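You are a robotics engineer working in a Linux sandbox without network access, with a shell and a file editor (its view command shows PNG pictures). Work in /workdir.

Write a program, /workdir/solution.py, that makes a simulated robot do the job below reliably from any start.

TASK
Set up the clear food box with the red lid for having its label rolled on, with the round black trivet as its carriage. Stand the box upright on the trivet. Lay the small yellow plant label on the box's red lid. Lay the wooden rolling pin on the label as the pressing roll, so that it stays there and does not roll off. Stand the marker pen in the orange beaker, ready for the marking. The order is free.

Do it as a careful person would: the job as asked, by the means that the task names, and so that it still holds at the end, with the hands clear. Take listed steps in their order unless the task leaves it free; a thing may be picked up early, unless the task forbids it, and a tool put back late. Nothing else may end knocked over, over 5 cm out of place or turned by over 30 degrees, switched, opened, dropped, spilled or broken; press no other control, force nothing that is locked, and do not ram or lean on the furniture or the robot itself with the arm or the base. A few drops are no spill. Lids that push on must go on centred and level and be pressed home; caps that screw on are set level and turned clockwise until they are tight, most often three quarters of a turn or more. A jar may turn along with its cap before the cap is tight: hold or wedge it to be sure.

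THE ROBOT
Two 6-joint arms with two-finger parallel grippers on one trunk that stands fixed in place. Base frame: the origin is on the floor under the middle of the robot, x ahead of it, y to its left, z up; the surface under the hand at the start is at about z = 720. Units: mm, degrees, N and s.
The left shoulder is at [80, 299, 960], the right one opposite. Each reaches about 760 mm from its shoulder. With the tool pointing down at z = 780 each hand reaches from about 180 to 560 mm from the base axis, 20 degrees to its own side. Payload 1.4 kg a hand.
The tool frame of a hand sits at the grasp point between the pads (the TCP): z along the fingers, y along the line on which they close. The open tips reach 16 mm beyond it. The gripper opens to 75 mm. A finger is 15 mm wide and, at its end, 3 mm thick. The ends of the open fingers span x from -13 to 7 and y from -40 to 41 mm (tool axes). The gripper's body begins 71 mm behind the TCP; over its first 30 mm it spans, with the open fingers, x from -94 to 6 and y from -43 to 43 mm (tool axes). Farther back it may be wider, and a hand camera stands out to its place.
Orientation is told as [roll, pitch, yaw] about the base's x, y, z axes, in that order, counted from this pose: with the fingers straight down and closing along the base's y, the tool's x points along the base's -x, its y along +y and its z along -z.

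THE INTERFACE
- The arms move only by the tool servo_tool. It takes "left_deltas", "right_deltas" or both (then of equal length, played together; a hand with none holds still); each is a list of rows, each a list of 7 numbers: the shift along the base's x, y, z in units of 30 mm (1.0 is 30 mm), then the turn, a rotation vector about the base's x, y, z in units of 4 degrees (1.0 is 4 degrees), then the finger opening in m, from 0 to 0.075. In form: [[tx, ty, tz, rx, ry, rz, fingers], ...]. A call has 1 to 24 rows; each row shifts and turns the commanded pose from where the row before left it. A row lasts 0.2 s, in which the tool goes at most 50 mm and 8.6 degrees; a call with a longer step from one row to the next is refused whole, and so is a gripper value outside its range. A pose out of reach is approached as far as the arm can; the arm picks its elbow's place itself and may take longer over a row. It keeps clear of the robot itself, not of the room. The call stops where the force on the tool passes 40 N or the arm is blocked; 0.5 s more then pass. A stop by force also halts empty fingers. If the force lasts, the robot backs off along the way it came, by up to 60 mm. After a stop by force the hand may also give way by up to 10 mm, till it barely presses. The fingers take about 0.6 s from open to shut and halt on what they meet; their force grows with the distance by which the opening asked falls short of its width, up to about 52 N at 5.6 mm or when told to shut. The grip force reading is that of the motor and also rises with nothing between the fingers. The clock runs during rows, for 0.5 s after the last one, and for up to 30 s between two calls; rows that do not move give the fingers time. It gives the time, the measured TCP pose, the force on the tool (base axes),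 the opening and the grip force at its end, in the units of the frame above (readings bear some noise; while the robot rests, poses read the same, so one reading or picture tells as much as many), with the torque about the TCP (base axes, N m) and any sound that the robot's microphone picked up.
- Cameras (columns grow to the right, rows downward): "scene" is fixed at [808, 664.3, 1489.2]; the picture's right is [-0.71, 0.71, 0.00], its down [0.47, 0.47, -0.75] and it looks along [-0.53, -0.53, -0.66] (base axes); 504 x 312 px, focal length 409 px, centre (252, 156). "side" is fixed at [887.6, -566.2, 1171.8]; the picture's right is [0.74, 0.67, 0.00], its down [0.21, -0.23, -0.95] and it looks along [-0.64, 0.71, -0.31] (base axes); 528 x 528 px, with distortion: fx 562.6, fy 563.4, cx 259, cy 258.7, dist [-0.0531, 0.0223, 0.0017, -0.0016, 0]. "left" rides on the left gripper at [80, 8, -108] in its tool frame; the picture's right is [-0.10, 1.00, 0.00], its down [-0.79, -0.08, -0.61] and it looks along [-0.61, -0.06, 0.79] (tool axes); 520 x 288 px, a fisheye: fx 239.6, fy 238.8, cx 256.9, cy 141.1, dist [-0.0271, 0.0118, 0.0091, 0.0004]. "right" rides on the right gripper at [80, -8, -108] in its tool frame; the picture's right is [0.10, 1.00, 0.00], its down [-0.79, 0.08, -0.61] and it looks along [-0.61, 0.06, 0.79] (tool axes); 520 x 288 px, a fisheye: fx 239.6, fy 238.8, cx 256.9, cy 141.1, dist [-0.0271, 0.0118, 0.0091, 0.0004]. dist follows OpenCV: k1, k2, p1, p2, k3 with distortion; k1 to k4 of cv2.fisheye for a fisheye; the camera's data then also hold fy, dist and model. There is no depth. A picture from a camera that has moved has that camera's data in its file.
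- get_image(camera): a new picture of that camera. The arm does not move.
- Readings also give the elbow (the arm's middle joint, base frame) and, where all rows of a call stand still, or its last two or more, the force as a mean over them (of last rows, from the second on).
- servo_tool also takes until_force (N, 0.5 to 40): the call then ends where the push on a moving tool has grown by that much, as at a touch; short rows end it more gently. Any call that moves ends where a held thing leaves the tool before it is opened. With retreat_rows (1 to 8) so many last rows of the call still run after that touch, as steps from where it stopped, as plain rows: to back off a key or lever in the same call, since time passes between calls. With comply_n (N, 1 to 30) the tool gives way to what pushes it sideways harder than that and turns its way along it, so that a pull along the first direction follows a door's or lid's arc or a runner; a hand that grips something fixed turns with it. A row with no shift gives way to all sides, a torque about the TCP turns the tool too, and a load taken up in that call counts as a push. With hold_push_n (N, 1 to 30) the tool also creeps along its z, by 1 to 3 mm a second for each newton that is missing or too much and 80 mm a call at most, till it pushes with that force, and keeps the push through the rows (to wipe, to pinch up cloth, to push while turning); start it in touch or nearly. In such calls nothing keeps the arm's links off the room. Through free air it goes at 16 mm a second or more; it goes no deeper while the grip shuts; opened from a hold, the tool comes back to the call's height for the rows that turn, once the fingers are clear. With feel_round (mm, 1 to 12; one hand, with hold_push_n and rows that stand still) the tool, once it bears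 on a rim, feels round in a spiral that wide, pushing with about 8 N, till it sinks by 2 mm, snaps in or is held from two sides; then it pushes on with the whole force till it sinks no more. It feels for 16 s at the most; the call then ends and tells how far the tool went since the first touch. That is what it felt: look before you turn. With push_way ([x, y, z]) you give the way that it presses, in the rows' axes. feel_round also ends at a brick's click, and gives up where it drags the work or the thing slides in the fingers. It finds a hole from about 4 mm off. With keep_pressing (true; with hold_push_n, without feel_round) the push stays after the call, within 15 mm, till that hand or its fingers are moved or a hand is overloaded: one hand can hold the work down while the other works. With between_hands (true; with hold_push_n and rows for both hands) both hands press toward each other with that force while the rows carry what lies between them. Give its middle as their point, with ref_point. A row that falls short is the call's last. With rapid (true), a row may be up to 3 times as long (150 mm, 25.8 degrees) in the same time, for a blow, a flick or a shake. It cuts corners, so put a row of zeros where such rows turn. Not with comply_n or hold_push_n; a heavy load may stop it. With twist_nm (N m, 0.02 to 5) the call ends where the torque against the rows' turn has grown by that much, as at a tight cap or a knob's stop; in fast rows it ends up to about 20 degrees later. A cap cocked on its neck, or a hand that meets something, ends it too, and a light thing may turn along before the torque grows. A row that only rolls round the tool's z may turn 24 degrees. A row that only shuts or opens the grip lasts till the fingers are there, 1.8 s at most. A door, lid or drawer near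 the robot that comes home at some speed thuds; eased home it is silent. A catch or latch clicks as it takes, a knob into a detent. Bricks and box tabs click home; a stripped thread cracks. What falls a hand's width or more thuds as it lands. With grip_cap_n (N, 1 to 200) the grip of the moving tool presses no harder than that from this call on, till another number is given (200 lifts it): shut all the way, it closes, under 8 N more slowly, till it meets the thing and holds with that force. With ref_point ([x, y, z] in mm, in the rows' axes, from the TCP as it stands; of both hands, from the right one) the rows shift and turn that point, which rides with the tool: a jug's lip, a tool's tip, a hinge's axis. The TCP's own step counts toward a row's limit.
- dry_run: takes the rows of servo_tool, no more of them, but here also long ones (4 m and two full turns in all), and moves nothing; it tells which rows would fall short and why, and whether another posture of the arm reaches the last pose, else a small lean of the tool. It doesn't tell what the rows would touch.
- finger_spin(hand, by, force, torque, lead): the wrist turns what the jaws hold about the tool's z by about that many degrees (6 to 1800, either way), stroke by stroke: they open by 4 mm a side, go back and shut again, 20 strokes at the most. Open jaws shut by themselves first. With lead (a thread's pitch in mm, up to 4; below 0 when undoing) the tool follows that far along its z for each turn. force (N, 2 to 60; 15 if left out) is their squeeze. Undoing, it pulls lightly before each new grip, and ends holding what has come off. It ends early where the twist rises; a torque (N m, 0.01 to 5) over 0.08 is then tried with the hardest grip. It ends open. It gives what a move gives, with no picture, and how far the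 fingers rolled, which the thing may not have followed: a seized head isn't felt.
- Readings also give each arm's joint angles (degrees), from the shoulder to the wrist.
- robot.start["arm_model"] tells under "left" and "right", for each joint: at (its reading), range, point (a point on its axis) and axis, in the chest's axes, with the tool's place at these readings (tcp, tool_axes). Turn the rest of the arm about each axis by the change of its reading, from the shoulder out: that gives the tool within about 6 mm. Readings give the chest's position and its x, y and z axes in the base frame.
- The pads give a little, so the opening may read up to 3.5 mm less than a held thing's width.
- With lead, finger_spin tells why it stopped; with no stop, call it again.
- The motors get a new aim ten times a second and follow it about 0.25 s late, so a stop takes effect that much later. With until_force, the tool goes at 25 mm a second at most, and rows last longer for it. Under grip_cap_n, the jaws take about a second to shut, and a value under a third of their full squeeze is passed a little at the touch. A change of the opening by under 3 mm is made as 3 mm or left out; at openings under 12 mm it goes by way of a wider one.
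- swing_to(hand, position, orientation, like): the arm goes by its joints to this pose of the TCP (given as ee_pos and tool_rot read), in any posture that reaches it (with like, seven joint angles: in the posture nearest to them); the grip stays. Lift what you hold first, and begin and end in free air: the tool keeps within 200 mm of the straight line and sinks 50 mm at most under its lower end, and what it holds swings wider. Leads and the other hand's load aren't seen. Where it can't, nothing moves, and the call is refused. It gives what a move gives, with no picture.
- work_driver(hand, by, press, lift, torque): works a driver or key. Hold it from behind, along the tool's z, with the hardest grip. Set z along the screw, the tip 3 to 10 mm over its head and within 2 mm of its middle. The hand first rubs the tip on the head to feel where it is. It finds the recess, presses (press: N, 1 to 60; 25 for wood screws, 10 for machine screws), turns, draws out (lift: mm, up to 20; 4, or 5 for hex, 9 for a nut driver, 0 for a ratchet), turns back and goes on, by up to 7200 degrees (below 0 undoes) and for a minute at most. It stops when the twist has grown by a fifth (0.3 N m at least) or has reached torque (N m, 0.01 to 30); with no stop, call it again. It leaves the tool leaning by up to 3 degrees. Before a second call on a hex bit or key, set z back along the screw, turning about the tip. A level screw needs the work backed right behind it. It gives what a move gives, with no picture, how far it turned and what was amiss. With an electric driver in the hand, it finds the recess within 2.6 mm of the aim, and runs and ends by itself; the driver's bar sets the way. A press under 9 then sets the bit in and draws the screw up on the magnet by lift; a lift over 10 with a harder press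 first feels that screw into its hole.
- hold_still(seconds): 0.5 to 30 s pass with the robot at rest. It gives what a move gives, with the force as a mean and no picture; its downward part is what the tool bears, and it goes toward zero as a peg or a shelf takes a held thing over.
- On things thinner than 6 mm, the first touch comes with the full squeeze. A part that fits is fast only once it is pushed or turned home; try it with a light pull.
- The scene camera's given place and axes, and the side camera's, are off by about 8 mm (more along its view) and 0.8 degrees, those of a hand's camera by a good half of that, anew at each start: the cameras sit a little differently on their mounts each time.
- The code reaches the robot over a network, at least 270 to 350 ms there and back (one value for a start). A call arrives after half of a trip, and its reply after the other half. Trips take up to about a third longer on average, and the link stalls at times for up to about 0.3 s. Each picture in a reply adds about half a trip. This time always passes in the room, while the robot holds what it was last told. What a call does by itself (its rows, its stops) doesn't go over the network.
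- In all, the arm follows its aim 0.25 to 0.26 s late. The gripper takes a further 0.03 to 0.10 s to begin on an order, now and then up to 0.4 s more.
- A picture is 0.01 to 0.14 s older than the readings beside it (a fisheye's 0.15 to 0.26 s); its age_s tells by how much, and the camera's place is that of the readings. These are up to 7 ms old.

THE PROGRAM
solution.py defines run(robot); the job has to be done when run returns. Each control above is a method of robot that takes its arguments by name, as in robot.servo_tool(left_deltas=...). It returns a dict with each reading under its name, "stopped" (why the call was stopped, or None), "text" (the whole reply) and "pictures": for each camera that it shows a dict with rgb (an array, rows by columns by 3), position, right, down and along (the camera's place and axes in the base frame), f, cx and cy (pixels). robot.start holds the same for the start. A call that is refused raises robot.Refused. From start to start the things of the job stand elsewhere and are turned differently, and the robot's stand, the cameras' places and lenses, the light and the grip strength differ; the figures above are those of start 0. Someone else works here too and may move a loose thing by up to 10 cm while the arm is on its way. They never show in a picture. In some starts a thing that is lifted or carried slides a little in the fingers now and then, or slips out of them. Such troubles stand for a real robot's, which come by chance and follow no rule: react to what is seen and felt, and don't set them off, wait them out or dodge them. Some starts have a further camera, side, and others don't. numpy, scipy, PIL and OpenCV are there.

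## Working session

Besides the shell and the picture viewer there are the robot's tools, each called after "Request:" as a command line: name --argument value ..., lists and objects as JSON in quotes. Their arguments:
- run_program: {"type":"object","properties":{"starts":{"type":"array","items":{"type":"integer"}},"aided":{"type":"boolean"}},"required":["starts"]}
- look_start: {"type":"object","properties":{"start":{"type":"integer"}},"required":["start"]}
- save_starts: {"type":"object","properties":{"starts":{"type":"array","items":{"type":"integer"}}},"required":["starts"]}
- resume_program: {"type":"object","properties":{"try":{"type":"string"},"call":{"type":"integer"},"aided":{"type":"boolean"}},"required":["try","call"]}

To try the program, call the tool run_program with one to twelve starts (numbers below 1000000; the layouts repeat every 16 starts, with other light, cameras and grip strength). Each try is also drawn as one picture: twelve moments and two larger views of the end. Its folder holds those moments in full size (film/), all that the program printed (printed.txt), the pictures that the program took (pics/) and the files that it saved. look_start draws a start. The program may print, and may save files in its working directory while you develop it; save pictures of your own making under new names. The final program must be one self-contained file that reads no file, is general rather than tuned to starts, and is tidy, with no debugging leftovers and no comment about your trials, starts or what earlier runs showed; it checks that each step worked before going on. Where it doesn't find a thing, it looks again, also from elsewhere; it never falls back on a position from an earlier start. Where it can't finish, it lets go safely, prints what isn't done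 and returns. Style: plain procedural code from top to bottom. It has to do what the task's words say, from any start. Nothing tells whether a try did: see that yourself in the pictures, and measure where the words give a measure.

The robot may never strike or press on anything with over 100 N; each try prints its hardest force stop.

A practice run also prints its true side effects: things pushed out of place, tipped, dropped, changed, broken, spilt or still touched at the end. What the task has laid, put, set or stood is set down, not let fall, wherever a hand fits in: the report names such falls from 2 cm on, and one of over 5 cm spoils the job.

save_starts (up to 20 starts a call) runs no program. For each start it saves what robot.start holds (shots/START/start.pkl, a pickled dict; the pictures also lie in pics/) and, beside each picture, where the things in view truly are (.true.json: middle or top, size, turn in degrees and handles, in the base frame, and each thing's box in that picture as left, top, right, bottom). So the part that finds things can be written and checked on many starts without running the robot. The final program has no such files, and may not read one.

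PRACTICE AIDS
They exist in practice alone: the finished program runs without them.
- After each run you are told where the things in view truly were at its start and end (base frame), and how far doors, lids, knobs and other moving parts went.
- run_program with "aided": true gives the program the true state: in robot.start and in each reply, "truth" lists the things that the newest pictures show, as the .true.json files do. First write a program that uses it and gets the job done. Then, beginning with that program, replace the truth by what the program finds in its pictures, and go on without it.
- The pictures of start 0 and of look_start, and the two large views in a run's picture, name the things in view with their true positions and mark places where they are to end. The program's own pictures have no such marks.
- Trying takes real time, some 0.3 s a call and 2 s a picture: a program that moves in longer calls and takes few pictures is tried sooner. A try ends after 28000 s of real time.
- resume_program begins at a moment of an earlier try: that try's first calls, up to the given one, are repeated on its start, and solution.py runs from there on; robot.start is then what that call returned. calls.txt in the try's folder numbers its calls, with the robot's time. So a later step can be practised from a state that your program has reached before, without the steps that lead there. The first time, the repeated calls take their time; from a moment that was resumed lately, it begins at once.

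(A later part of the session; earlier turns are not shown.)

Request:
run_program --starts '[2,11]' --aided true

```text
start 2: the program ran to its end; ended at 105 s after 65 calls; force stops 0; side effects: none; picture: runs/010_start2/film.png
truly, at the start (base frame, mm): food box middle [490.0, -192.0, 750.0], turned -90.0 degrees; trivet middle [500.0, -12.0, 729.0], turned -90.0 degrees; plant label middle [600.0, 148.0, 813.0], turned -90.0 degrees; lid middle [490.0, -192.0, 779.0], turned -90.0 degrees; rolling pin middle [350.0, -2.0, 748.0], turned -90.0 degrees; marker pen middle [477.0, 216.0, 729.0], turned -138.0 degrees; orange beaker middle [514.0, 380.0, 778.0], turned -119.0 degrees; tumbler middle [600.0, 148.0, 766.0], turned -90.0 degrees
truly, at the end (base frame, mm): food box middle [480.0, -204.0, 750.0], turned -88.0 degrees; trivet middle [500.0, -12.0, 729.0], turned -90.0 degrees; plant label middle [600.0, 148.0, 813.0], turned -90.0 degrees; lid middle [480.0, -204.0, 779.0], turned -88.0 degrees; rolling pin middle [350.0, -2.0, 748.0], turned -90.0 degrees; marker pen middle [477.0, 216.0, 729.0], turned -138.0 degrees; orange beaker middle [514.0, 380.0, 778.0], turned -119.0 degrees; tumbler middle [600.0, 148.0, 766.0], turned -90.0 degrees; hand scoop middle [715.0, -187.0, 741.0], turned -4.0 degrees; kitchen scale tare button middle [714.0, -57.0, 739.0], slid to -0.0 (shut 0.0, open 2.0); measuring jug middle [700.0, -353.0, 792.0], turned -110.0 degrees; kitchen scale middle [800.0, -2.0, 729.0], turned -90.0 degrees; plastic canister middle [813.0, 247.0, 819.0], turned -87.0 degrees; blue canister cap middle [809.0, 323.0, 907.0], turned -87.0 degrees
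truly, parts that move: kitchen scale tare button slides from 0 (shut) to 2 (open) mm: -0 at the start, -0 to -0 on the way, -0 at the end

start 11: the program ran to its end; ended at 99 s after 65 calls; force stops 0; side effects: none; picture: runs/010_start11/film.png
truly, at the start (base frame, mm): food box middle [473.0, -290.0, 750.0], turned -90.0 degrees; trivet middle [483.0, -110.0, 729.0], turned -90.0 degrees; plant label middle [583.0, 50.0, 813.0], turned -90.0 degrees; lid middle [473.0, -290.0, 779.0], turned -90.0 degrees; rolling pin middle [333.0, -100.0, 748.0], turned -90.0 degrees; marker pen middle [407.0, 88.0, 729.0], turned -111.0 degrees; orange beaker middle [438.0, 268.0, 778.0], turned -154.0 degrees
truly, at the end (base frame, mm): food box middle [470.0, -292.0, 750.0], turned -90.0 degrees; trivet middle [554.0, -119.0, 729.0], turned -77.0 degrees; plant label middle [583.0, 50.0, 813.0], turned -90.0 degrees; lid middle [470.0, -292.0, 779.0], turned -90.0 degrees; rolling pin middle [333.0, -100.0, 748.0], turned -90.0 degrees; marker pen middle [407.0, 88.0, 729.0], turned -111.0 degrees; orange beaker middle [438.0, 268.0, 778.0], turned -154.0 degrees; tumbler middle [583.0, 50.0, 766.0], turned -90.0 degrees; hand scoop middle [698.0, -285.0, 741.0], turned -4.0 degrees; kitchen scale tare button middle [697.0, -155.0, 739.0], slid to -0.0 (shut 0.0, open 2.0); measuring jug middle [683.0, -450.0, 792.0], turned -110.0 degrees; plastic canister middle [795.0, 150.0, 819.0], turned -87.0 degrees; kitchen scale middle [783.0, -100.0, 729.0], turned -90.0 degrees; blue canister cap middle [791.0, 226.0, 907.0], turned -87.0 degrees; wooden spoon middle [913.0, -260.0, 728.0], turned 7.0 degrees; lid middle [948.0, -150.0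, 884.0], turned -105.0 degrees
truly, parts that move: kitchen scale tare button slides from 0 (shut) to 2 (open) mm: -0 at the start, -0 to -0 on the way, -0 at the end
```

```bash
cd /workdir && for s in 2 11; do tail -n +21 runs/010_start$s/dev.txt | sed "s/ \(beaker\|pen\|pin\|label\):[^]]*]//g" | cut -c1-260; done
```

```text
#23 t=46 glide<settle  2 l [ 467.1 -106.5  799.1] F[ 1.3 -1.   0.3] gap 0.0 g45 | r [ 487.8 -291.7  788. ] F[ 0.2 -0.5  1.5] gap 0.0 g45  
#24 t=48 glide<settle  2 l [ 466.2 -104.4  797.2] F[ 3.3 -3.5 -0.7] gap 0.0 g45 | r [ 487.7 -291.4  788. ] F[-1.3 -0.3  1.2] gap 0.0 g45  
#25 t=49 glide<settle  2 l [ 465.1 -103.4  796.6] F[ 0.6 -1.4 -2.1] gap 0.0 g45 | r [ 487.7 -291.7  788.1] F[-0.7 -0.2  0.4] gap 0.0 g46  
#27 look left 0.8s box:0.88[-12  6  1] trivet:0.72[-12  5 -1]
#29 look right 1.9s box:0.76[-12  6  1] trivet:0.52[-12  5 -1]
#30 t=56 glide  8 l [ 469.7 -110.7  806.7] F[-4.5  5.9  0.8] gap 0.0 g46 | r [ 485.2 -284.1  784.9] F[ 3.6 -2.3 -1.5] gap 0.0 g45  
#31 look scene 0.4s box:0.81[-12  6  1] trivet:0.88[-11  5 -1]
#32 look side 1.2s box:0.86[-12  6  1] trivet:0.63[-12  5 -1]
#34 look left 0.9s box:0.86[-12  6  0] trivet:0.69[-12  5 -1]
#36 look right 0.9s box:0.69[-12  6  1] trivet:0.60[-12  5 -1]
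[array([ 1. , -2.6,  6.8]), array([ 0.3,  2.5, -4.6])]
#37 t=65 glide<bring  10 l [ 468.9 -114.5  839.4] F[ 1.7 -1.  -1.9] gap 0.0 g45 | r [ 480.3 -279.6  822.3] F[ 0.4 -0.1 -2.7] gap 0.0 g45  
#38 look scene 0.8s box:0.59[ 5 1 25] trivet:0.92[-12  5 -1]
#39 look side 0.9s box:0.87[ 2 8 10] trivet:0.70[-12  5 -1]
#41 look left 0.7s box:0.76[-14  6  3] trivet:0.82[-12  5 -1]
#43 look right 0.7s box:0.73[-11  5  0] trivet:0.75[-12  5 -1]
box [ -5.9   7.8 -45.6  -0.2  -1.1  -0.8] 0 [array([-12.1,  -5.5,  32.6]), array([-4.3, -3.4, 37.9])]
#44 t=76 glide<bring  20 l [484.2  66.9 852.4] F[ 3.  -2.4 -1.2] gap 0.0 g45 | r [498.1 -98.  842.5] F[ 2.1 -0.7 -0.2] gap 0.0 g45  
#45 look scene 0.9s box:0.01[ 8 183 19] trivet:0.70[-12  5 -1]
#46 look side 1.1s box:0.06[ 8 183 19] trivet:0.82[-12  5 -1]
#48 look left 0.6s box:0.05[ 8 183 19]
#50 look right 0.7s box:0.01[ 8 182 17] trivet:0.12[-12  5 -1]
box [  4.2   4.8 -25.1   0.3  -3.1  -1.1] 0 [array([-11. ,   5.9,  30.8]), array([-4.3, -3.3, 38. ])]
#51 t=86 glide<bring  16 l [488.9  71.  831.1] F[-0.2 -0.1  2.5] gap 0.0 g45 | r [496.6 -96.5 806.4] F[-0.4 -0.3  1. ] gap 0.0 g45  
#52 look scene 1.0s box:0.01[ 6 182 -18] trivet:0.65[-12  5 -1]
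#53 look side 1.1s box:0.01[ 6 182 -18] trivet:0.70[-13  5 -1]
#55 look left 0.9s box:0.08[ 6 182 -18]
#57 look right 1.3s box:0.02[ 6 183 -19] trivet:0.13[-13  5 -1]
box [  2.2   5.8 -34.2   0.1  -2.5  -0.9] 0 [array([-8.1, -1.7, 45.7]), array([-4.3, -3.3, 38. ])]
#58 t=96 glide  8 l [486.2  94.9 819.2] F[ 3.7 -1.3 -1.6] gap 0.0 g45 | r [ 498.5 -107.2  805.7] F[5.1 3.  1.7] gap 0.0 g45  
#59 t=99 glide  12 l [448.4 117.1 887.8] F[ 3.2 -2.4 -0.3] gap 0.0 g45 | r [ 474.7 -145.8  865.5] F[ 4.3  1.5 -1.1] gap 0.0 g45  
#60 look scene 0.7s box:LOST trivet:0.86[-13  5 -1]
#61 look side 2.0s box:0.93[-11  3  0] trivet:0.85[-13  5 -1]
#63 look left 0.8s box:1.00[-12  3  0] trivet:0.88[-13  4 -1]
#65 look right 1.0s box:0.88[-12  3  0] trivet:0.85[-13  4 -1]
cpu 36.169686678
#23 t=46 glide<settle  2 l [ 461.8 -201.8  797.2] F[ 0.6 -2.4  2. ] gap 0.0 g45 | r [ 469.2 -381.3  779.5] F[-0.3  1.   1. ] gap 0.0 g40  
#24 t=47 glide<settle  2 l [ 460.9 -201.6  796. ] F[ 2.4 -1.8  0.6] gap 0.0 g45 | r [ 467.7 -381.1  779.5] F[-1.  -1.3  0.6] gap 0.0 g40  
#25 t=48 glide<settle  2 l [ 459.9 -200.9  793.6] F[ 2.8 -3.2  0.1] gap 0.0 g45 | r [ 466.3 -381.1  779.7] F[0.1 0.3 1.1] gap 0.0 g40  
#27 look left 0.7s box:0.84[2 4 1] trivet:0.84[ 2 5 -1]
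#29 look right 0.7s box:0.76[3 4 1] trivet:0.59[ 2 5 -1]
#30 t=54 glide  8 l [ 465.3 -208.8  798. ] F[-4.7  8.9  1. ] gap 0.0 g46 | r [ 466.1 -377.7  776.5] F[ 3.6 -3.2 -0.8] gap 0.0 g40  
#31 look scene 0.6s box:0.96[2 4 1] trivet:0.86[ 3 5 -1]
#32 look side 0.8s box:0.93[2 4 0] trivet:0.91[ 3 5 -1]
#34 look left 0.8s box:0.89[1 4 0] trivet:0.64[ 3 5 -1]
#36 look right 0.5s box:0.87[2 4 0] trivet:0.27[3 5 0]
[array([ 2.6, -5.3,  1.4]), array([ 0.5,  1.9, -5.9])]
#37 t=62 glide<bring  10 l [ 461.6 -212.3  826.3] F[ 1.4 -1.4 -2.5] gap 0.0 g45 | r [ 461.8 -373.1  815.9] F[-2.   0.3 -2.7] gap 0.0 g40  
#38 look scene 0.5s box:0.91[22 12 24] trivet:0.87[3 5 0]
#39 look side 0.9s box:0.56[23 12 15] trivet:0.89[3 5 0]
#41 look left 0.7s box:0.60[-1 13 4] trivet:0.64[ 3 5 -1]
#43 look right 0.7s box:0.58[ 7 13 -2] trivet:0.64[ 3 5 -1]
box [  1.    8.1 -47.6  -0.6  -3.3  -0.5] 0 [array([-13.3,   3.9,  30.7]), array([-4.5,  0.2, 42.1])]
#44 t=72 glide<bring  22 l [548.7 -38.6 846.7] F[ 5.1 -3.3 -1.1] gap 0.0 g45 | r [ 549.5 -202.   830.1] F[-6.  -1.3  0.2] gap 0.0 g40  
#45 look scene 1.1s box:0.02[ 96 184 15] trivet:0.74[ 3 5 -1]
#46 look side 1.4s box:0.03[ 95 184 15] trivet:0.85[ 3 5 -1]
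#48 look left 0.4s box:0.01[ 95 184 15]
#50 look right 0.5s box:0.02[ 94 186 12] trivet:0.33[ 3 5 -1]
box [  7.3   7.6 -31.1  -0.3  -5.1  -0.4] 0 [array([-15.4,   8.2,  40. ]), array([-4.4,  0.1, 42. ])]
#51 t=82 glide<bring  16 l [557.5 -33.4 833.2] F[-0.3  0.7  1.8] gap 0.0 g46 | r [ 549.7 -203.   797.2] F[ 0.7 -0.8  2. ] gap 0.0 g40  
#52 look scene 0.6s box:0.02[ 94 184 -21] trivet:0.82[ 3 5 -1]
#53 look side 1.1s box:0.03[ 94 184 -21] trivet:0.80[ 3 5 -1]
#55 look left 0.4s box:0.02[ 94 184 -21]
#57 look right 0.8s box:0.03[ 93 185 -22] trivet:0.25[ 3 5 -1]
box [  5.8   6.6 -37.8  -0.3  -4.3  -0.6] 0 [array([-9.2, -3.2, 59.5]), array([-4.3,  0.1, 42. ])]
#58 t=90 glide  8 l [553.2  -8.4 814.1] F[ 4.6 -3.4 -1.5] gap 0.0 g46 | r [ 549.  -223.3  793.4] F[-3.4  1.2  1.2] gap 0.0 g40  
#59 t=93 glide  12 l [514.1  21.3 878.2] F[ 5.6 -2.8 -1.2] gap 0.0 g46 | r [ 524.4 -252.   851.6] F[ 0.9  0.7 -2. ] gap 0.0 g40  
#60 look scene 0.7s box:LOST trivet:0.84[3 5 0]
#61 look side 2.0s box:0.86[5 3 1] trivet:0.91[3 5 0]
#63 look left 0.6s box:0.22[5 3 1] trivet:0.75[ 3 5 -1]
#65 look right 0.8s box:0.82[5 3 1] trivet:0.98[ 3 5 -1]
cpu 31.686509485
```

```bash
cd /workdir && ls && wc -l src/*.py && cat src/a_head.py
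```

```text
__pycache__
an1.py
an2.py
build.py
collect.py
core.py
dev.py
ed.py
fing.npy
fing.py
kin.py
learn.py
lib.py
models.py
mont.py
perview.pkl
perview.py
pics
plotc.py
prof.pkl
reach.py
replay3.py
runs
shape.py
shots
show.py
solution.py
src
src_old
start0
summ.py
t_scene.py
v
vib.py
vis.py
x_box.py
x_vib.py
  193 src/a_head.py
   70 src/b_arm.py
   76 src/c_filter.py
  286 src/d_vision.py
   83 src/e_look.py
  150 src/f_move.py
  858 total
"""Stack box, label and rolling pin on the trivet, and stand the marker pen in the beaker.

Things are found by matching their outlines in the pictures.  One Kalman filter holds
their poses together with the errors of the cameras and of the arms' joint readings,
so every look also tells where the fingers truly are.  Units: mm, degrees, N.
"""
import copy
import functools
import itertools

import cv2
import numpy as np
from numpy.lib.stride_tricks import sliding_window_view
from scipy.spatial import ConvexHull
from scipy.spatial.transform import Rotation

HANDS = ("left", "right")
JOINTS = [0, 1, 3, 4, 5, 6]
TABLE = 720.0
OPEN = 75.0
UP = np.array([0.0, 0.0, 1.0])
FINGERS_DOWN = np.diag([-1.0, 1.0, -1.0])

# Everything that is learnt while the job runs.
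world = {}


# ---------------------------------------------------------------- geometry

def unit(v):
    return v / (np.linalg.norm(v, axis=-1, keepdims=True) + 1e-9)


def turn(vector):
    return cv2.Rodrigues(np.radians(np.asarray(vector, float)))[0]


def turn_vector(axes):
    return Rotation.from_matrix(axes).as_rotvec(degrees=True)


def from_angles(roll, pitch, yaw):
    return turn([0, 0, yaw]) @ turn([0, pitch, 0]) @ turn([roll, 0, 0])


def to_angles(axes):
    return Rotation.from_matrix(axes).as_euler("xyz", degrees=True)


def squared(axes):
    left, _, right = np.linalg.svd(axes)
    return left @ right


def heading(v):
    return np.degrees(np.arctan2(v[1], v[0]))


def level(angle):
    return turn([0, 0, angle])[:, 0]


def combine(outer, inner):
    """A pose is (position, axes); this gives the pose of `inner`, told within `outer`."""
    return outer[0] + outer[1] @ inner[0], outer[1] @ inner[1]


def invert(pose):
    return -pose[1].T @ pose[0], pose[1].T


def carried(pose, points):
    return points @ pose[1].T + pose[0]


def shifted(pose, shift):
    return pose[0] + shift, pose[1]


def backed(pose, distance):
    return shifted(pose, -distance * pose[1][:, 2])


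def difference(start, end):
    return np.r_[end[0] - start[0], turn_vector(end[1] @ start[1].T)]


def distance(start, end):
    return np.linalg.norm(end[0] - start[0])


# ---------------------------------------------------------------- shapes of the things

def rounded(length, width, radius, z, x=0.0, steps=7):
    corners = []
    for k, (sx, sy) in enumerate(((1, 1), (-1, 1), (-1, -1), (1, -1))):
        a = (k + np.linspace(0, 1, steps)) * np.pi / 2
        corners.append(np.c_[x + sx * (length / 2 - radius) + radius * np.cos(a),
                             sy * (width / 2 - radius) + radius * np.sin(a), np.full(steps, z)])
    return np.vstack(corners)


def upright(*rings):
    return np.vstack([rounded(2 * r, 2 * r, r, z, steps=13) for z, r in rings])


def lying(*rings):
    return upright(*rings)[::2, [2, 0, 1]]


def block(xs, ys, zs):
    return np.array(list(itertools.product(xs, ys, zs)), float)


# Colours are told as (log brightness, greenness, warmth).  For each material: how it stands out
# at its edge in these and in glare, the shades it takes from shadow to full light, and their leeway.
MATERIALS = {
    "red": ((0.3, -8, 0, 0), [(4.4, -0.3, 0.38), (5.3, -0.4, 0.48), (6.1, -0.29, 0.34), (6.5, -0.1, 0.12)],
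            (0.13, 0.16)),
    "orange": ((0.5, -7, 4, 0), [(4.5, -0.24, 0.42), (5.3, -0.28, 0.55), (5.8, -0.17, 0.5), (6.15, -0.07, 0.38)],
               (0.17, 0.14)),
    "iron": ((-1, -3, -8, 0), [(4.2, -0.02, 0.13), (5.3, -0.02, 0.08), (6.1, -0.01, 0.06)], (0.07, 0.11)),
    "yellow": ((0.3, 10, 0.5, 3.5), [(5.1, 0.13, 0.38), (6.1, 0.13, 0.28), (6.5, 0.11, 0.16), (6.7, 0.04, 0.04)],
               (0.07, 0.11)),
    "wood": ((1.8, 4, 0.5, 1.5), [(4.8, -0.06, 0.36), (5.3, -0.05, 0.36), (6.4, 0.04, 0.17), (6.7, 0.02, 0.04)],
             (0.05, 0.1)),
    "white": ((0.4, -5, -8, 1), [(5.2, 0, 0.13), (6.1, 0.01, 0.08), (6.7, 0, 0.02)], (0.035, 0.09)),
    "black": ((-1.5, -3, -7, 0), [(4.0, -0.02, 0.14), (5.3, -0.01, 0.11), (6.1, 0, 0.05)], (0.07, 0.13)),
    "finger": ((-1.2, 0, -1, 0), [(3.8, 0, 0.1), (5.8, 0, 0.1)], (0.3, 0.4)),
}

# Convex parts (material, corners, number of edge samples) about the thing's middle, x along it.
# The box is known by its lid.
PARTS = {
    "box": [("red", np.vstack([rounded(168, 97, 25, -7), rounded(168, 97, 25, 5),
                               rounded(160, 90, 21, 9)]), 64),
            ("red", block((83, 85), (-24, 24), (-17, 4)), 16),
            ("red", block((-85, -83), (-24, 24), (-17, 4)), 16)],
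    "trivet": [("iron", upright((2, 90), (7, 90), (9, 87)), 64)],
    "beaker": [("orange", upright((-57, 34), (56, 43)), 56)],
    "label": [("yellow", np.vstack([rounded(37, 62, 5, z, 34) for z in (-0.5, 0.5)]), 32),
              ("yellow", np.vstack([rounded(80, 11, 3, z, -12.5) for z in (-0.5, 0.5)]), 32)],
    "pen": [("black", lying((19.5, 9), (64, 9), (66.5, 7)), 20), ("white", lying((-61, 8.5), (19.5, 8.5)), 24),
            ("black", lying((-67.5, 6), (-61, 6)), 5)],
    "pin": [("wood", lying((-130, 25), (-127, 27.5), (127, 27.5), (130, 25)), 48),
            ("wood", lying((130, 9), (175, 13), (203, 11), (210, 7)), 20),
            ("wood", lying((-130, 9), (-175, 13), (-203, 11), (-210, 7)), 20)],
}
HEIGHT = {"box": 59.5, "trivet": 9, "beaker": 57.5, "label": 1, "pen": 9, "pin": 27.5}
HEADINGS = {"box": range(0, 180, 6), "trivet": [0], "beaker": [0], "label": range(0, 360, 8),
            "pen": range(0, 360, 6), "pin": range(0, 180, 2)}

# The outline of one finger as its camera sees it, in tool axes, y counted from its pad.
FINGER_EDGE = np.array([[-48, 2.5, -32], [-32, 1, -17], [-20, 0.4, -2], [-8, 0.4, 14], [4.7, 0.4, 16],
                        [4.7, 2.9, 16], [5, 4.7, 6], [5, 6.1, -4], [5, 10.2, -18], [5, 16.5, -32]])


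def solid(corners):
    """A convex body as its corners and the planes of its faces."""
    hull = ConvexHull(corners)
    return corners[hull.vertices], np.unique(hull.equations.round(3), axis=0)


SOLIDS = {name: [solid(corners) for _, corners, _ in parts] for name, parts in PARTS.items()}
SOLIDS["box"].append(solid(np.vstack([rounded(160, 88, 21, -4), rounded(148, 76, 18, -59)])))
LABEL_STAND = solid(upright((-93, 34), (-2, 40)))
ROBOT_STAND = solid(block((-100, 145), (-420, 420), (860, 925)))


@functools.lru_cache(maxsize=None)
def hand_solids(gap):
    """The two fingers, their slides, the gripper's body, its camera and the wrist, in tool axes."""
    finger = np.vstack([block((-7, 5), (0, 3), (16,)), block((-22, 5), (0, 6), (-4,)),
                        block((-72, 5), (0, 30), (-54,))]) + [0, gap / 2, 0]
    return [solid(corners) for corners in (
        finger, finger * [1, -1, 1], block((-90, 5), (-gap / 2 - 33, gap / 2 + 33), (-70, -54)),
        block((-94, 6), (-43, 43), (-100, -70)), block((0, 98), (-22, 22), (-128, -92)),
        block((-120, -10), (-35, 35), (-275, -100)))]


def separation(relative, first, second):
    """At least how far apart two solids are, the first having this pose within the second's axes."""
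    return max((carried(pose, one[0]) @ other[1][:, :3].T + other[1][:, 3]).min(0).max()
               for pose, one, other in ((relative, first, second), (invert(relative), second, first)))


def screened(points, eye, pose, planes):
    """Which points a solid hides from the eye."""
    near, far = (carried(invert(pose), p) @ planes[:, :3].T + planes[:, 3] for p in (eye, points))
    crossing = near / (near - far + 1e-9)
    return np.where(far < near, crossing, 0).max(1) < np.minimum(np.where(far < near, 1, crossing).min(1), 1)
```

```bash
cd /workdir && cat src/b_arm.py src/c_filter.py
```

```text
# ---------------------------------------------------------------- the arms' kinematics

def read_arm_model(start, hand):
    model, chest = start["arm_model"][hand], np.array(start["chest position"])
    return {"at": np.array(model["at"])[JOINTS], "range": np.array(model["range"])[JOINTS],
            "point": np.array(model["point"])[JOINTS] + chest,
            "axis": unit(np.array(model["axis"])[JOINTS]),
            "tool": (np.array(model["tcp"]) + chest, squared(np.array(model["tool_axes"]).T))}


def chain(hand, joints):
    """The tool's pose at these joint angles, and a point and the direction of each axis."""
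    arm = world["arm"][hand]
    link, points, axes = (np.zeros(3), np.eye(3)), [], []
    for point, axis, angle in zip(arm["point"], arm["axis"], joints - arm["at"]):
        points.append(link[0] + link[1] @ point)
        axes.append(link[1] @ axis)
        swing = turn(axis * angle)
        link = combine(link, (point - swing @ point, swing))
    return combine(link, arm["tool"]), np.array(points), np.array(axes)


def forward(hand, joints):
    return chain(hand, joints)[0]


def bearing(hand, point):
    return heading(point - world["arm"][hand]["point"][0])


def inverse(hand, pose):
    """Joint angles that put the tool at this pose, or None."""
    arm = world["arm"][hand]
    joints = np.array([arm["axis"][0][2] * bearing(hand, pose[0]), 45, 65, 55, 90, 0.0])
    for _ in range(20):
        here, points, directions = chain(hand, joints)
        miss = difference(here, pose) * [1, 1, 1, 3, 3, 3]
        if np.linalg.norm(miss) < 0.2:
            return joints
        slopes = np.c_[np.radians(np.cross(directions, here[0] - points)), 3 * directions]
        step = np.linalg.solve(slopes @ slopes.T + 0.02 * np.eye(6), slopes @ miss)
        joints = np.clip(joints + step * min(1, 25 / np.abs(step).max()), *arm["range"].T)
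    return None


def joint_room(hand, joints):
    """Degrees left before a joint meets its limit or the elbow is straight."""
    low, high = world["arm"][hand]["range"].T
    return min(*(joints - low), *(high - joints), 0.65 * (joints[2] - 14))


def leaning(towards, lean, sideways=0.0):
    """Tool axes with the camera behind, the fingertips swung `lean` degrees `towards` a heading."""
    return turn([0, 0, towards]) @ turn([sideways, 0, 0]) @ turn([0, -lean, 0]) @ FINGERS_DOWN


def take_readings(reply):
    world["reply"] = reply
    world["read"] = {hand: (np.array(reply[hand + "_ee_pos"]),
                            from_angles(*reply[hand + "_tool_rot"]) @ FINGERS_DOWN) for hand in HANDS}


def read_joints(hand):
    return np.array(world["reply"][hand + "_joint angles"])[JOINTS]


def read_gap(hand):
    return world["reply"][hand + "_finger_gap"]


# ---------------------------------------------------------------- the filter

# Six numbers for each of these, with their spread before anything is seen.
SPREAD = {"scene": [7, 7, 7, 0.6, 0.6, 0.6], "side": [7, 7, 7, 0.6, 0.6, 0.6]}
for side in HANDS:
    SPREAD[side + " mount"] = [4.5, 4.5, 4.5, 0.3, 0.3, 0.3]
    SPREAD[side + " offset"] = [1.0, 2.0, 2.0, 2.0, 1.8, 2.5]
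    SPREAD[side + " play"] = [0.3, 0.35, 0.35, 0.5, 0.4, 0.4]
SPREAD.update({name: [30, 30, 0.5, 0.2, 0.2, 20] for name in PARTS})
# How a held thing may shift between the pads, in tool axes.
SLIDE = [4, 0.3, 4, 0.5, 5, 0.5]
SLOT = {name: np.arange(6) + 6 * k for k, name in enumerate(SPREAD)}


def begin(robot):
    start = robot.start
    take_readings(start)
    world.update(robot=robot, axes={}, lost=set(PARTS), held={}, seen_at={}, stands=[],
                 state=np.zeros(6 * len(SPREAD)),
                 cov=np.diag(np.concatenate(list(SPREAD.values())) ** 2),
                 arm={hand: read_arm_model(start, hand) for hand in HANDS},
                 gap={hand: OPEN for hand in HANDS},
                 fixed=[name for name in ("scene", "side") if name in start["pictures"]],
                 mount={hand: combine(invert(world["read"][hand]), given_pose(start["pictures"][hand]))
                        for hand in HANDS})


def values(key, state=None):
    return (world["state"] if state is None else state)[SLOT[key]]


def joint_error(hand, state=None):
    return values(hand + " offset", state) + values(hand + " play", state)


def tool_pose(hand, state=None):
    """Where the tool truly is."""
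    pose, joints = world["read"][hand], read_joints(hand)
    read, true = forward(hand, joints), forward(hand, joints + joint_error(hand, state))
    return pose[0] + true[0] - read[0], true[1] @ read[1].T @ pose[1]


def thing_pose(name, state=None):
    """Where a thing is.  The filter tells a held thing in the axes of the tool that holds it."""
    numbers, hand = values(name, state), world["held"].get(name)
    pose = numbers[:3], turn(numbers[3:]) @ world["axes"][name]
    return combine(tool_pose(hand, state), pose) if hand else pose


def set_thing(name, pose, spread=None, hand=None):
    """Forget what was known of a thing and start again from this pose."""
    world["held"].pop(name, None)
    if hand:
        world["held"][name], pose = hand, combine(invert(tool_pose(hand)), pose)
    slot, world["axes"][name] = SLOT[name], pose[1]
    world["state"][slot] = np.r_[pose[0], 0, 0, 0]
    world["cov"][slot, :] = world["cov"][:, slot] = 0
    world["cov"][slot, slot] = np.square(SPREAD[name] if spread is None else spread)
    world["lost"].discard(name)


def loosen(name, spread):
    world["cov"][SLOT[name], SLOT[name]] += np.square(spread)


def fade_play(hand):
    """The play in the joints is known less well the farther they have turned since the last look."""
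    joints, slot = read_joints(hand), SLOT[hand + " play"]
    keep = np.exp(-0.15 - np.linalg.norm(joints - world["seen_at"].get(hand, joints)) / 50)
    world["seen_at"][hand] = joints
    world["state"][slot] *= keep
    world["cov"][slot, :] *= keep
    world["cov"][:, slot] *= keep
    loosen(hand + " play", np.sqrt(1 - keep ** 2) * np.array(SPREAD[hand + " play"]))
```

```bash
cd /workdir && cat src/d_vision.py src/e_look.py
```

```text
# ---------------------------------------------------------------- pictures

def given_pose(picture):
    axes = np.array([picture["right"], picture["down"], picture["along"]], float).T
    return np.array(picture["position"], float), squared(axes)


def material_maps(rgb):
    """For each material, side by side: how much each pixel stands out as it, and whether its shade suits."""
    red, green, blue = np.moveaxis(cv2.GaussianBlur(rgb.astype(np.float32), (0, 0), 0.7), 2, 0)
    total = red + green + blue + 45
    bright, greenness, warmth = np.log(total), (2 * green - red - blue) / total, (red - blue) / total
    colour = np.dstack([bright, greenness, warmth, np.maximum(bright - 6.1, 0)])
    maps = []
    for contrast, shades, leeway in MATERIALS.values():
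        levels, greens, warms = np.transpose(shades)
        miss = np.linalg.norm([(bright - np.clip(bright, levels[0], levels[-1])) / 0.2,
                               (greenness - np.interp(bright, levels, greens)) / leeway[0],
                               (warmth - np.interp(bright, levels, warms)) / leeway[1]], axis=0)
        maps.append(np.dstack([colour @ contrast, np.clip(2.5 - 1.5 * miss, 0, 1)]))
    return np.hstack(maps).astype(np.float32)


def steady_picture(camera):
    """A hand may swing on after a move, unseen by the readings: wait for two pictures that agree."""
    last = None
    for _ in range(8):
        picture = world["robot"].get_image(camera=camera)["pictures"][camera]
        grey = np.log(picture["rgb"].astype(np.float32).mean(2) + 20)
        detail = unit((cv2.GaussianBlur(grey, (0, 0), 2) - cv2.GaussianBlur(grey, (0, 0), 6)).ravel())
        if camera not in HANDS or last is not None and detail @ last > 0.99:
            break
        last = detail
    return picture


def take_view(camera):
    picture = steady_picture(camera)
    if camera in HANDS:
        world["read"][camera] = combine(given_pose(picture), invert(world["mount"][camera]))
        fade_play(camera)
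    view = {"camera": camera, "picture": picture, "maps": material_maps(picture["rgb"])}
    view["clear"] = clear_pixels(view)
    return view


def camera_pose(view, state=None):
    camera = view["camera"]
    if camera in HANDS:
        error, pose = values(camera + " mount", state), world["mount"][camera]
    else:
        error, pose = values(camera, state), given_pose(view["picture"])
    pose = pose[0] + error[:3], turn(error[3:]) @ pose[1]
    return combine(tool_pose(camera, state), pose) if camera in HANDS else pose


def project(view, eye, points):
    picture = view["picture"]
    x, y, z = np.moveaxis((points - eye[0]) @ eye[1], -1, 0)
    k = picture.get("dist")
    if picture.get("model") == "fisheye":
        radius = np.hypot(x, y) + 1e-9
        angle = np.arctan2(radius, z)
        scale = angle * np.polyval([*k[::-1], 1], np.minimum(angle, 1.4) ** 2) / radius
        a, b = x * scale, y * scale
    else:
        a, b = x / np.maximum(z, 1), y / np.maximum(z, 1)
        if k is not None:
            r2 = np.minimum(a * a + b * b, 1.0)
            scale = np.polyval([k[4], k[1], k[0], 1], r2)
            a, b = (a * scale + 2 * k[2] * a * b + k[3] * (r2 + 2 * a * a),
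                    b * scale + k[2] * (r2 + 2 * b * b) + 2 * k[3] * a * b)
    return np.stack([picture["f"] * a + picture["cx"] - 0.5,
                     picture.get("fy", picture["f"]) * b + picture["cy"] - 0.5], -1)


def sample(image, pixels):
    pixels = pixels.astype(np.float32)
    return cv2.remap(image, pixels[..., 0], pixels[..., 1], cv2.INTER_LINEAR)


def sample_material(maps, pixels, material):
    width = maps.shape[1] // len(MATERIALS)
    columns = np.clip(pixels[..., 0], 0, width - 1) + width * material
    return np.moveaxis(sample(maps, np.stack([columns, pixels[..., 1]], -1)), -1, 0)


def along_line(line, count, eye):
    """Points on a line of corners that look evenly spaced from the eye, and its direction at each."""
    steps, ranges = np.diff(line, axis=0), np.linalg.norm(line - eye, axis=1)
    run = np.r_[0, np.cumsum(np.linalg.norm(np.diff(unit(line - eye), axis=0), axis=1))]
    at = (np.arange(count) + 0.5) * run[-1] / count
    k = np.searchsorted(run, at) - 1
    before, after = (at - run[k]) * ranges[k], (run[k + 1] - at) * ranges[k + 1]
    return line[k] + steps[k] * (before / (before + after))[:, None], unit(steps[k])


def outline(corners, eye):
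    """The closed line round a convex part as seen from `eye`."""
    rays = corners - eye
    ahead = unit(unit(rays).mean(0))
    across = unit(np.cross(ahead, [0.3, 0.9, 0.1]))
    flat = rays @ np.array([across, np.cross(ahead, across)]).T / np.maximum(rays @ ahead, 1)[:, None]
    order = cv2.convexHull((1000 * flat).astype(np.float32), returnPoints=False)[:, 0]
    return corners[np.r_[order, order[0]]]


def edges(name, pose, eye):
    """Points on a thing's outline, the inward direction at each and its material's number."""
    eye = pose[1].T @ (eye - pose[0])
    lines = [outline(corners, eye) for _, corners, _ in PARTS[name]]
    walls = [unit(np.cross(line[:-1] - eye, np.diff(line, axis=0))) for line in lines]
    found = []
    for k, (material, _, count) in enumerate(PARTS[name]):
        points, way = along_line(lines[k], count, eye)
        inward = unit(np.cross(points - eye, way))
        free = np.ones(count, bool)
        for wall in walls[:k] + walls[k + 1:]:
            free &= ((points - inward - eye) @ wall.T).min(1) < 0
        found.append(np.c_[points, inward, np.full(count, list(MATERIALS).index(material))][free])
    found = np.vstack(found)
    return found[:, :3], found[:, 3:6], found[:, 6]


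def finger_edges(gap, eye):
    line = FINGER_EDGE + [0, gap / 2, 0]
    tip = [along_line(line[4:6], 2, eye), along_line(line, 30, eye)]
    points, way = np.vstack([t[0] for t in tip]), np.vstack([t[1] for t in tip])
    points, way = np.vstack([points, points * [1, -1, 1]]), np.vstack([way, way * [-1, 1, -1]])
    return points, unit(np.cross(points - eye, way)), np.full(len(points), list(MATERIALS).index("finger"))


def clear_pixels(view):
    """1 where the picture shows the room, 0 at its border and where it shows the robot."""
    picture, camera, eye = view["picture"], view["camera"], camera_pose(view)
    clear = np.zeros(picture["rgb"].shape[:2], np.float32)
    clear[3:-3, 3:-3] = 1
    rows, columns = np.indices(clear.shape)
    clear[np.hypot(columns - picture["cx"], rows - picture["cy"]) > 1.06 * picture["f"]] = 0
    for hand in HANDS:
        solids = hand_solids(round(read_gap(hand)))[:4 if hand == camera else None]
        bodies = [carried(tool_pose(hand), corners) for corners, _ in solids]
        if camera not in HANDS:
            points, cube = chain(hand, read_joints(hand))[1], block(*[(-30, 30)] * 3)
            bodies += [np.vstack([a + cube, b + cube]) for a, b in zip(points[1:3], points[2:4])]
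        for corners in bodies:
            line = along_line(outline(corners, eye[0]), 100, eye[0])[0]
            if hand == camera or ((line - eye[0]) @ eye[1][:, 2]).min() > 20:
                line = project(view, eye, line).round().astype(np.int32)
                cv2.fillPoly(clear, [line], 0)
                cv2.polylines(clear, [line], True, 0, 5)
    return clear


def edge_model(view, names, state, unknowns=True):
    """The edges of these things (and of the fingers) as a function of the state, made linear.

    Gives their pixels, inward normals, materials and owners, which of them are in view,
    and the pixels' derivatives.
    """
    camera, eye = view["camera"], camera_pose(view, state)[0]

    def frame(name, at):
        return tool_pose(camera, at) if name == "fingers" else thing_pose(name, at)

    def points(at, step=0.0):
        return np.vstack([carried(frame(name, at), f[0] + step * f[1]) for name, f in zip(names, found)])

    def pixels(at, step=0.0):
        return project(view, camera_pose(view, at), points(at, step))

    found = [finger_edges(read_gap(camera), world["mount"][camera][0]) if name == "fingers"
             else edges(name, frame(name, state), eye) for name in names]
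    owner = np.concatenate([[name] * len(f[0]) for name, f in zip(names, found)])
    here, places = pixels(state), points(state)
    shown = (owner == "fingers") | (sample(view["clear"], here[None])[0] > 0.9)
    for other in set(world["axes"]) - world["lost"]:
        for _, planes in SOLIDS[other]:
            shown &= (owner == other) | ~screened(places + UP, eye, frame(other, state), planes)
    slopes = np.zeros((*here.shape, len(state)))
    for key in SLOT if unknowns else ():
        if key.split()[0] in (camera, *names, *map(world["held"].get, names)):
            for k in SLOT[key]:
                slopes[..., k] = (pixels(state + 0.01 * np.eye(len(state))[k]) - here) / 0.01
    return here, unit(pixels(state, 0.1) - here), np.hstack([f[2] for f in found]), owner, shown, slopes


def nearest_edges(view, pixels, normals, material, reach):
    """How far along its normal each edge lies in the picture, and how clear it is (0 to 1)."""
    steps = np.arange(-reach - 1.5, reach + 1.75, 0.5)
    likeness, suits = sample_material(view["maps"], pixels[:, None] + steps[:, None] * normals[:, None],
                                      material[:, None])
    rise, steps = likeness[:, 4:] - likeness[:, :-4], steps[2:-2]
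    suits = 0.2 + 0.8 * np.maximum(suits[:, 5:-1], suits[:, 6:])
    peak = suits * (rise[:, 1:-1] >= rise[:, :-2]) * (rise[:, 1:-1] > rise[:, 2:])
    worth = peak * np.tanh(rise[:, 1:-1]) * np.exp(-0.5 * (steps[1:-1] / reach) ** 2)
    n, k = np.arange(len(pixels)), worth.argmax(1)
    before, top, after = rise[n, k], rise[n, k + 1], rise[n, k + 2]
    fine = 0.25 * (before - after) / np.minimum(before - 2 * top + after, -1e-6)
    return steps[k + 1] + np.clip(fine, -0.5, 0.5), peak[n, k] * np.clip(np.tanh(2.5 * top), 0, 1)


def align(view, names):
    """Draw many states from the filter's spread and give the one whose edges fit best."""
    state, random = world["state"], np.random.default_rng(0)
    pixels, normals, material, owner, shown, slopes = edge_model(view, names, state)
    covered = ~shown & (sample(view["clear"], pixels[None])[0] > 0.9)
    root = np.linalg.cholesky(world["cov"])
    moves = slopes.reshape(-1, len(state)) @ root
    best = np.zeros((1, len(state)))
    for blur, scale in ((5, 1.0), (3.5, 0.45), (2.5, 0.25), (1.5, 0.12)):
        draws = best[random.integers(len(best), size=3000)] + scale * random.normal(size=(3000, len(state)))
        at = pixels + (draws @ moves.T).reshape(len(draws), -1, 2)
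        maps = cv2.GaussianBlur(view["maps"], (0, 0), blur / 2)
        inner, suits = sample_material(maps, at + blur * normals, material)
        outer = sample_material(maps, at - blur * normals, material)[0]
        clear = np.where(owner == "fingers", shown, sample(view["clear"], at) * ~covered)
        fit = (np.tanh(inner - outer) * (0.2 + suits) * clear).sum(1)
        best = draws[np.argsort(-fit)[:12]]
    return state + root @ best[0]


def fit_edges(view, names, state, reaches=(6, 4, 3, 2)):
    """One update of the filter, begun at `state`.

    Gives the new state and covariance, and for each thing the share of its visible outline
    that matched and the share that is visible.
    """
    prior = np.linalg.inv(world["cov"])
    for reach in reaches:
        pixels, normals, material, owner, shown, slopes = edge_model(view, names, state)
        slopes = np.einsum("nck,nc->nk", slopes, normals)
        offset, clarity = nearest_edges(view, pixels, normals, material, reach)
        step = np.zeros(len(state))
        for _ in range(5):
            weight = shown * clarity / (1 + ((offset - slopes @ step) * 3 / reach) ** 2) / 2.5
            information = prior + slopes.T @ (slopes * weight[:, None])
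            step = np.linalg.solve(information, slopes.T @ (weight * offset)
                                   + prior @ (world["state"] - state))
        state = state + step
    matched = shown * clarity * (np.abs(offset - slopes @ step) < 1.3)
    shares = {name: (matched[owner == name].sum() / max(shown[owner == name].sum(), 1),
                     shown[owner == name].mean()) for name in names}
    return state, np.linalg.inv(information), shares


def candidates(view, name, z, low, high):
    """The likeliest poses of a thing lying at height z between two corners of the table."""
    eye, pitch, cells = camera_pose(view), 3.0, 40
    margin = int(1.3 * max(np.abs(corners).max() for _, corners, _ in PARTS[name]) / pitch) + 24
    grid = (np.arange(cells + 2 * margin) - margin - cells // 2) * pitch
    found = []
    for x, y in itertools.product(*[np.arange(a + 60, b + 59, 120) for a, b in zip(low, high)]):
        middle = np.array([x, y, z])
        pixels = project(view, eye, middle + np.dstack(np.meshgrid(grid, grid, [0], indexing="ij")))
        clear = sliding_window_view(sample(view["clear"], pixels) > 0.9, (cells, cells))
        if not clear[margin, margin].any():
            continue
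        maps = {k: sliding_window_view(sample_material(view["maps"], pixels, k).copy(), (cells, cells), (1, 2))
                for k in {list(MATERIALS).index(part[0]) for part in PARTS[name]}}
        depth = np.clip(1.5 * np.linalg.norm(middle - eye[0]) / view["picture"]["f"], 3.5, 5)
        for angle in HEADINGS[name]:
            pose = (middle, turn([0, 0, angle]))
            points, inward, material = edges(name, pose, eye[0])
            rays = carried(pose, np.array([points + depth * inward, points - depth * inward])) - eye[0]
            spots = (eye[0] + rays * (z - eye[0][2]) / np.minimum(rays[..., 2:], -1) - middle)[..., :2]
            spots = np.clip(np.round(spots / pitch).astype(int) + margin, 0, 2 * margin)
            fit, count = 0, 0
            for k, (likeness, suits) in maps.items():
                inner, outer = (tuple(s.T) for s in spots[:, material == k])
                shown = clear[inner] & clear[outer]
                fit += (np.tanh(likeness[inner] - likeness[outer]) * (0.2 + 0.8 * suits[inner]) * shown).sum(0)
                count += shown.sum(0)
            fit = fit / np.maximum(count, 0.7 * len(points))
            i, j = np.unravel_index(fit.argmax(), fit.shape)
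            found.append((fit[i, j], middle + [grid[margin + i], grid[margin + j], 0], pose[1]))
    best = []
    for fit, place, axes in sorted(found, key=lambda f: -f[0]):
        if fit > 0.15 and len(best) < 4 and all(np.linalg.norm(place - p) > 15 or axes[:, 0] @ a[:, 0] < 0
                                                for p, a in best):
            best.append((place, axes))
    return best




# ---------------------------------------------------------------- looking

WORKPLACE = np.array([[200, -480], [800, 600]])
TOP = {"trivet": 9, "box": 9}
MAY_LIE_ON = {"box": ["trivet"], "label": ["trivet", "box"], "pin": ["trivet", "box"], "pen": ["trivet", "box"]}


def merit(share):
    matched, shown = share
    return matched * min(1, shown / 0.6)


def remembered():
    return copy.deepcopy({key: world[key] for key in ("state", "cov", "axes", "lost")})


def match(view, names):
    """Update the filter with those of these things that are in view and match.  Gives their shares."""
    if names:
        _, _, _, owner, shown, _ = edge_model(view, names, world["state"], unknowns=False)
        names = [name for name in names if shown[owner == name].mean() > 0.15]
    names = names + ["fingers"] * (view["camera"] in HANDS)
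    if not names:
        return {}
    state, cov, shares = fit_edges(view, names, align(view, names))
    good = [name for name in names if shares[name][0] > 0.4]
    if good and good != names:
        state, cov, better = fit_edges(view, good, align(view, good))
        shares.update(better)
    if good:
        world.update(state=state, cov=cov)
    return shares


def search_areas(name):
    """Heights at which a thing may lie, each with two corners of the area to search."""
    if name not in world["lost"]:
        place = thing_pose(name)[0]
        return [(place[2], place[:2] - 120, place[:2] + 120)]
    areas = [(TABLE + HEIGHT[name], *WORKPLACE)] + [(TABLE + 93, *WORKPLACE)] * (name == "label")
    for other in set(MAY_LIE_ON.get(name, ())) - world["lost"]:
        place = thing_pose(other)[0]
        areas.append((place[2] + TOP[other] + HEIGHT[name], place[:2] - 60, place[:2] + 60))
    return areas


def search(view, name):
    """The pose at which a thing fits the picture best, whatever was known of it, and its merit."""
    trials = [pose for area in search_areas(name) for pose in candidates(view, name, *area)]
    kept, best = remembered(), (0, None)
    for pose in trials:
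        set_thing(name, pose)
        state, _, shares = fit_edges(view, [name], world["state"])
        best = max(best, (merit(shares[name]), thing_pose(name, state)), key=lambda trial: trial[0])
    world.update(kept)
    return best


def look(camera):
    """Take a picture and learn from it.  Gives how well each thing matched."""
    view, known = take_view(camera), sorted(set(PARTS) - world["lost"])
    for name in known:
        loosen(name, SLIDE if name in world["held"] else [0.3, 0.3, 0, 0, 0, 0.2])
    before, found = remembered(), {}
    shares = match(view, known)
    for name in PARTS:
        matched, shown = shares.get(name, (0, 0))
        if name not in known or name not in world["held"] and matched < 0.75 and shown > 0.3:
            worth, pose = search(view, name)
            if worth > max(0.55, merit((matched, shown)) + 0.2):
                found[name] = pose
            elif matched < 0.3 and shown > 0.6:
                world["lost"].add(name)
    if any(shares.get(name, (0, 0))[0] > 0.4 for name in found):
        world.update(before)
        shares = match(view, [name for name in known if name not in found])
    for name, pose in found.items():
        set_thing(name, pose)
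        world["state"], world["cov"], share = fit_edges(view, [name], world["state"])
        shares.update(share)
    return {name: merit(shares.get(name, (0, 0))) for name in PARTS}
```

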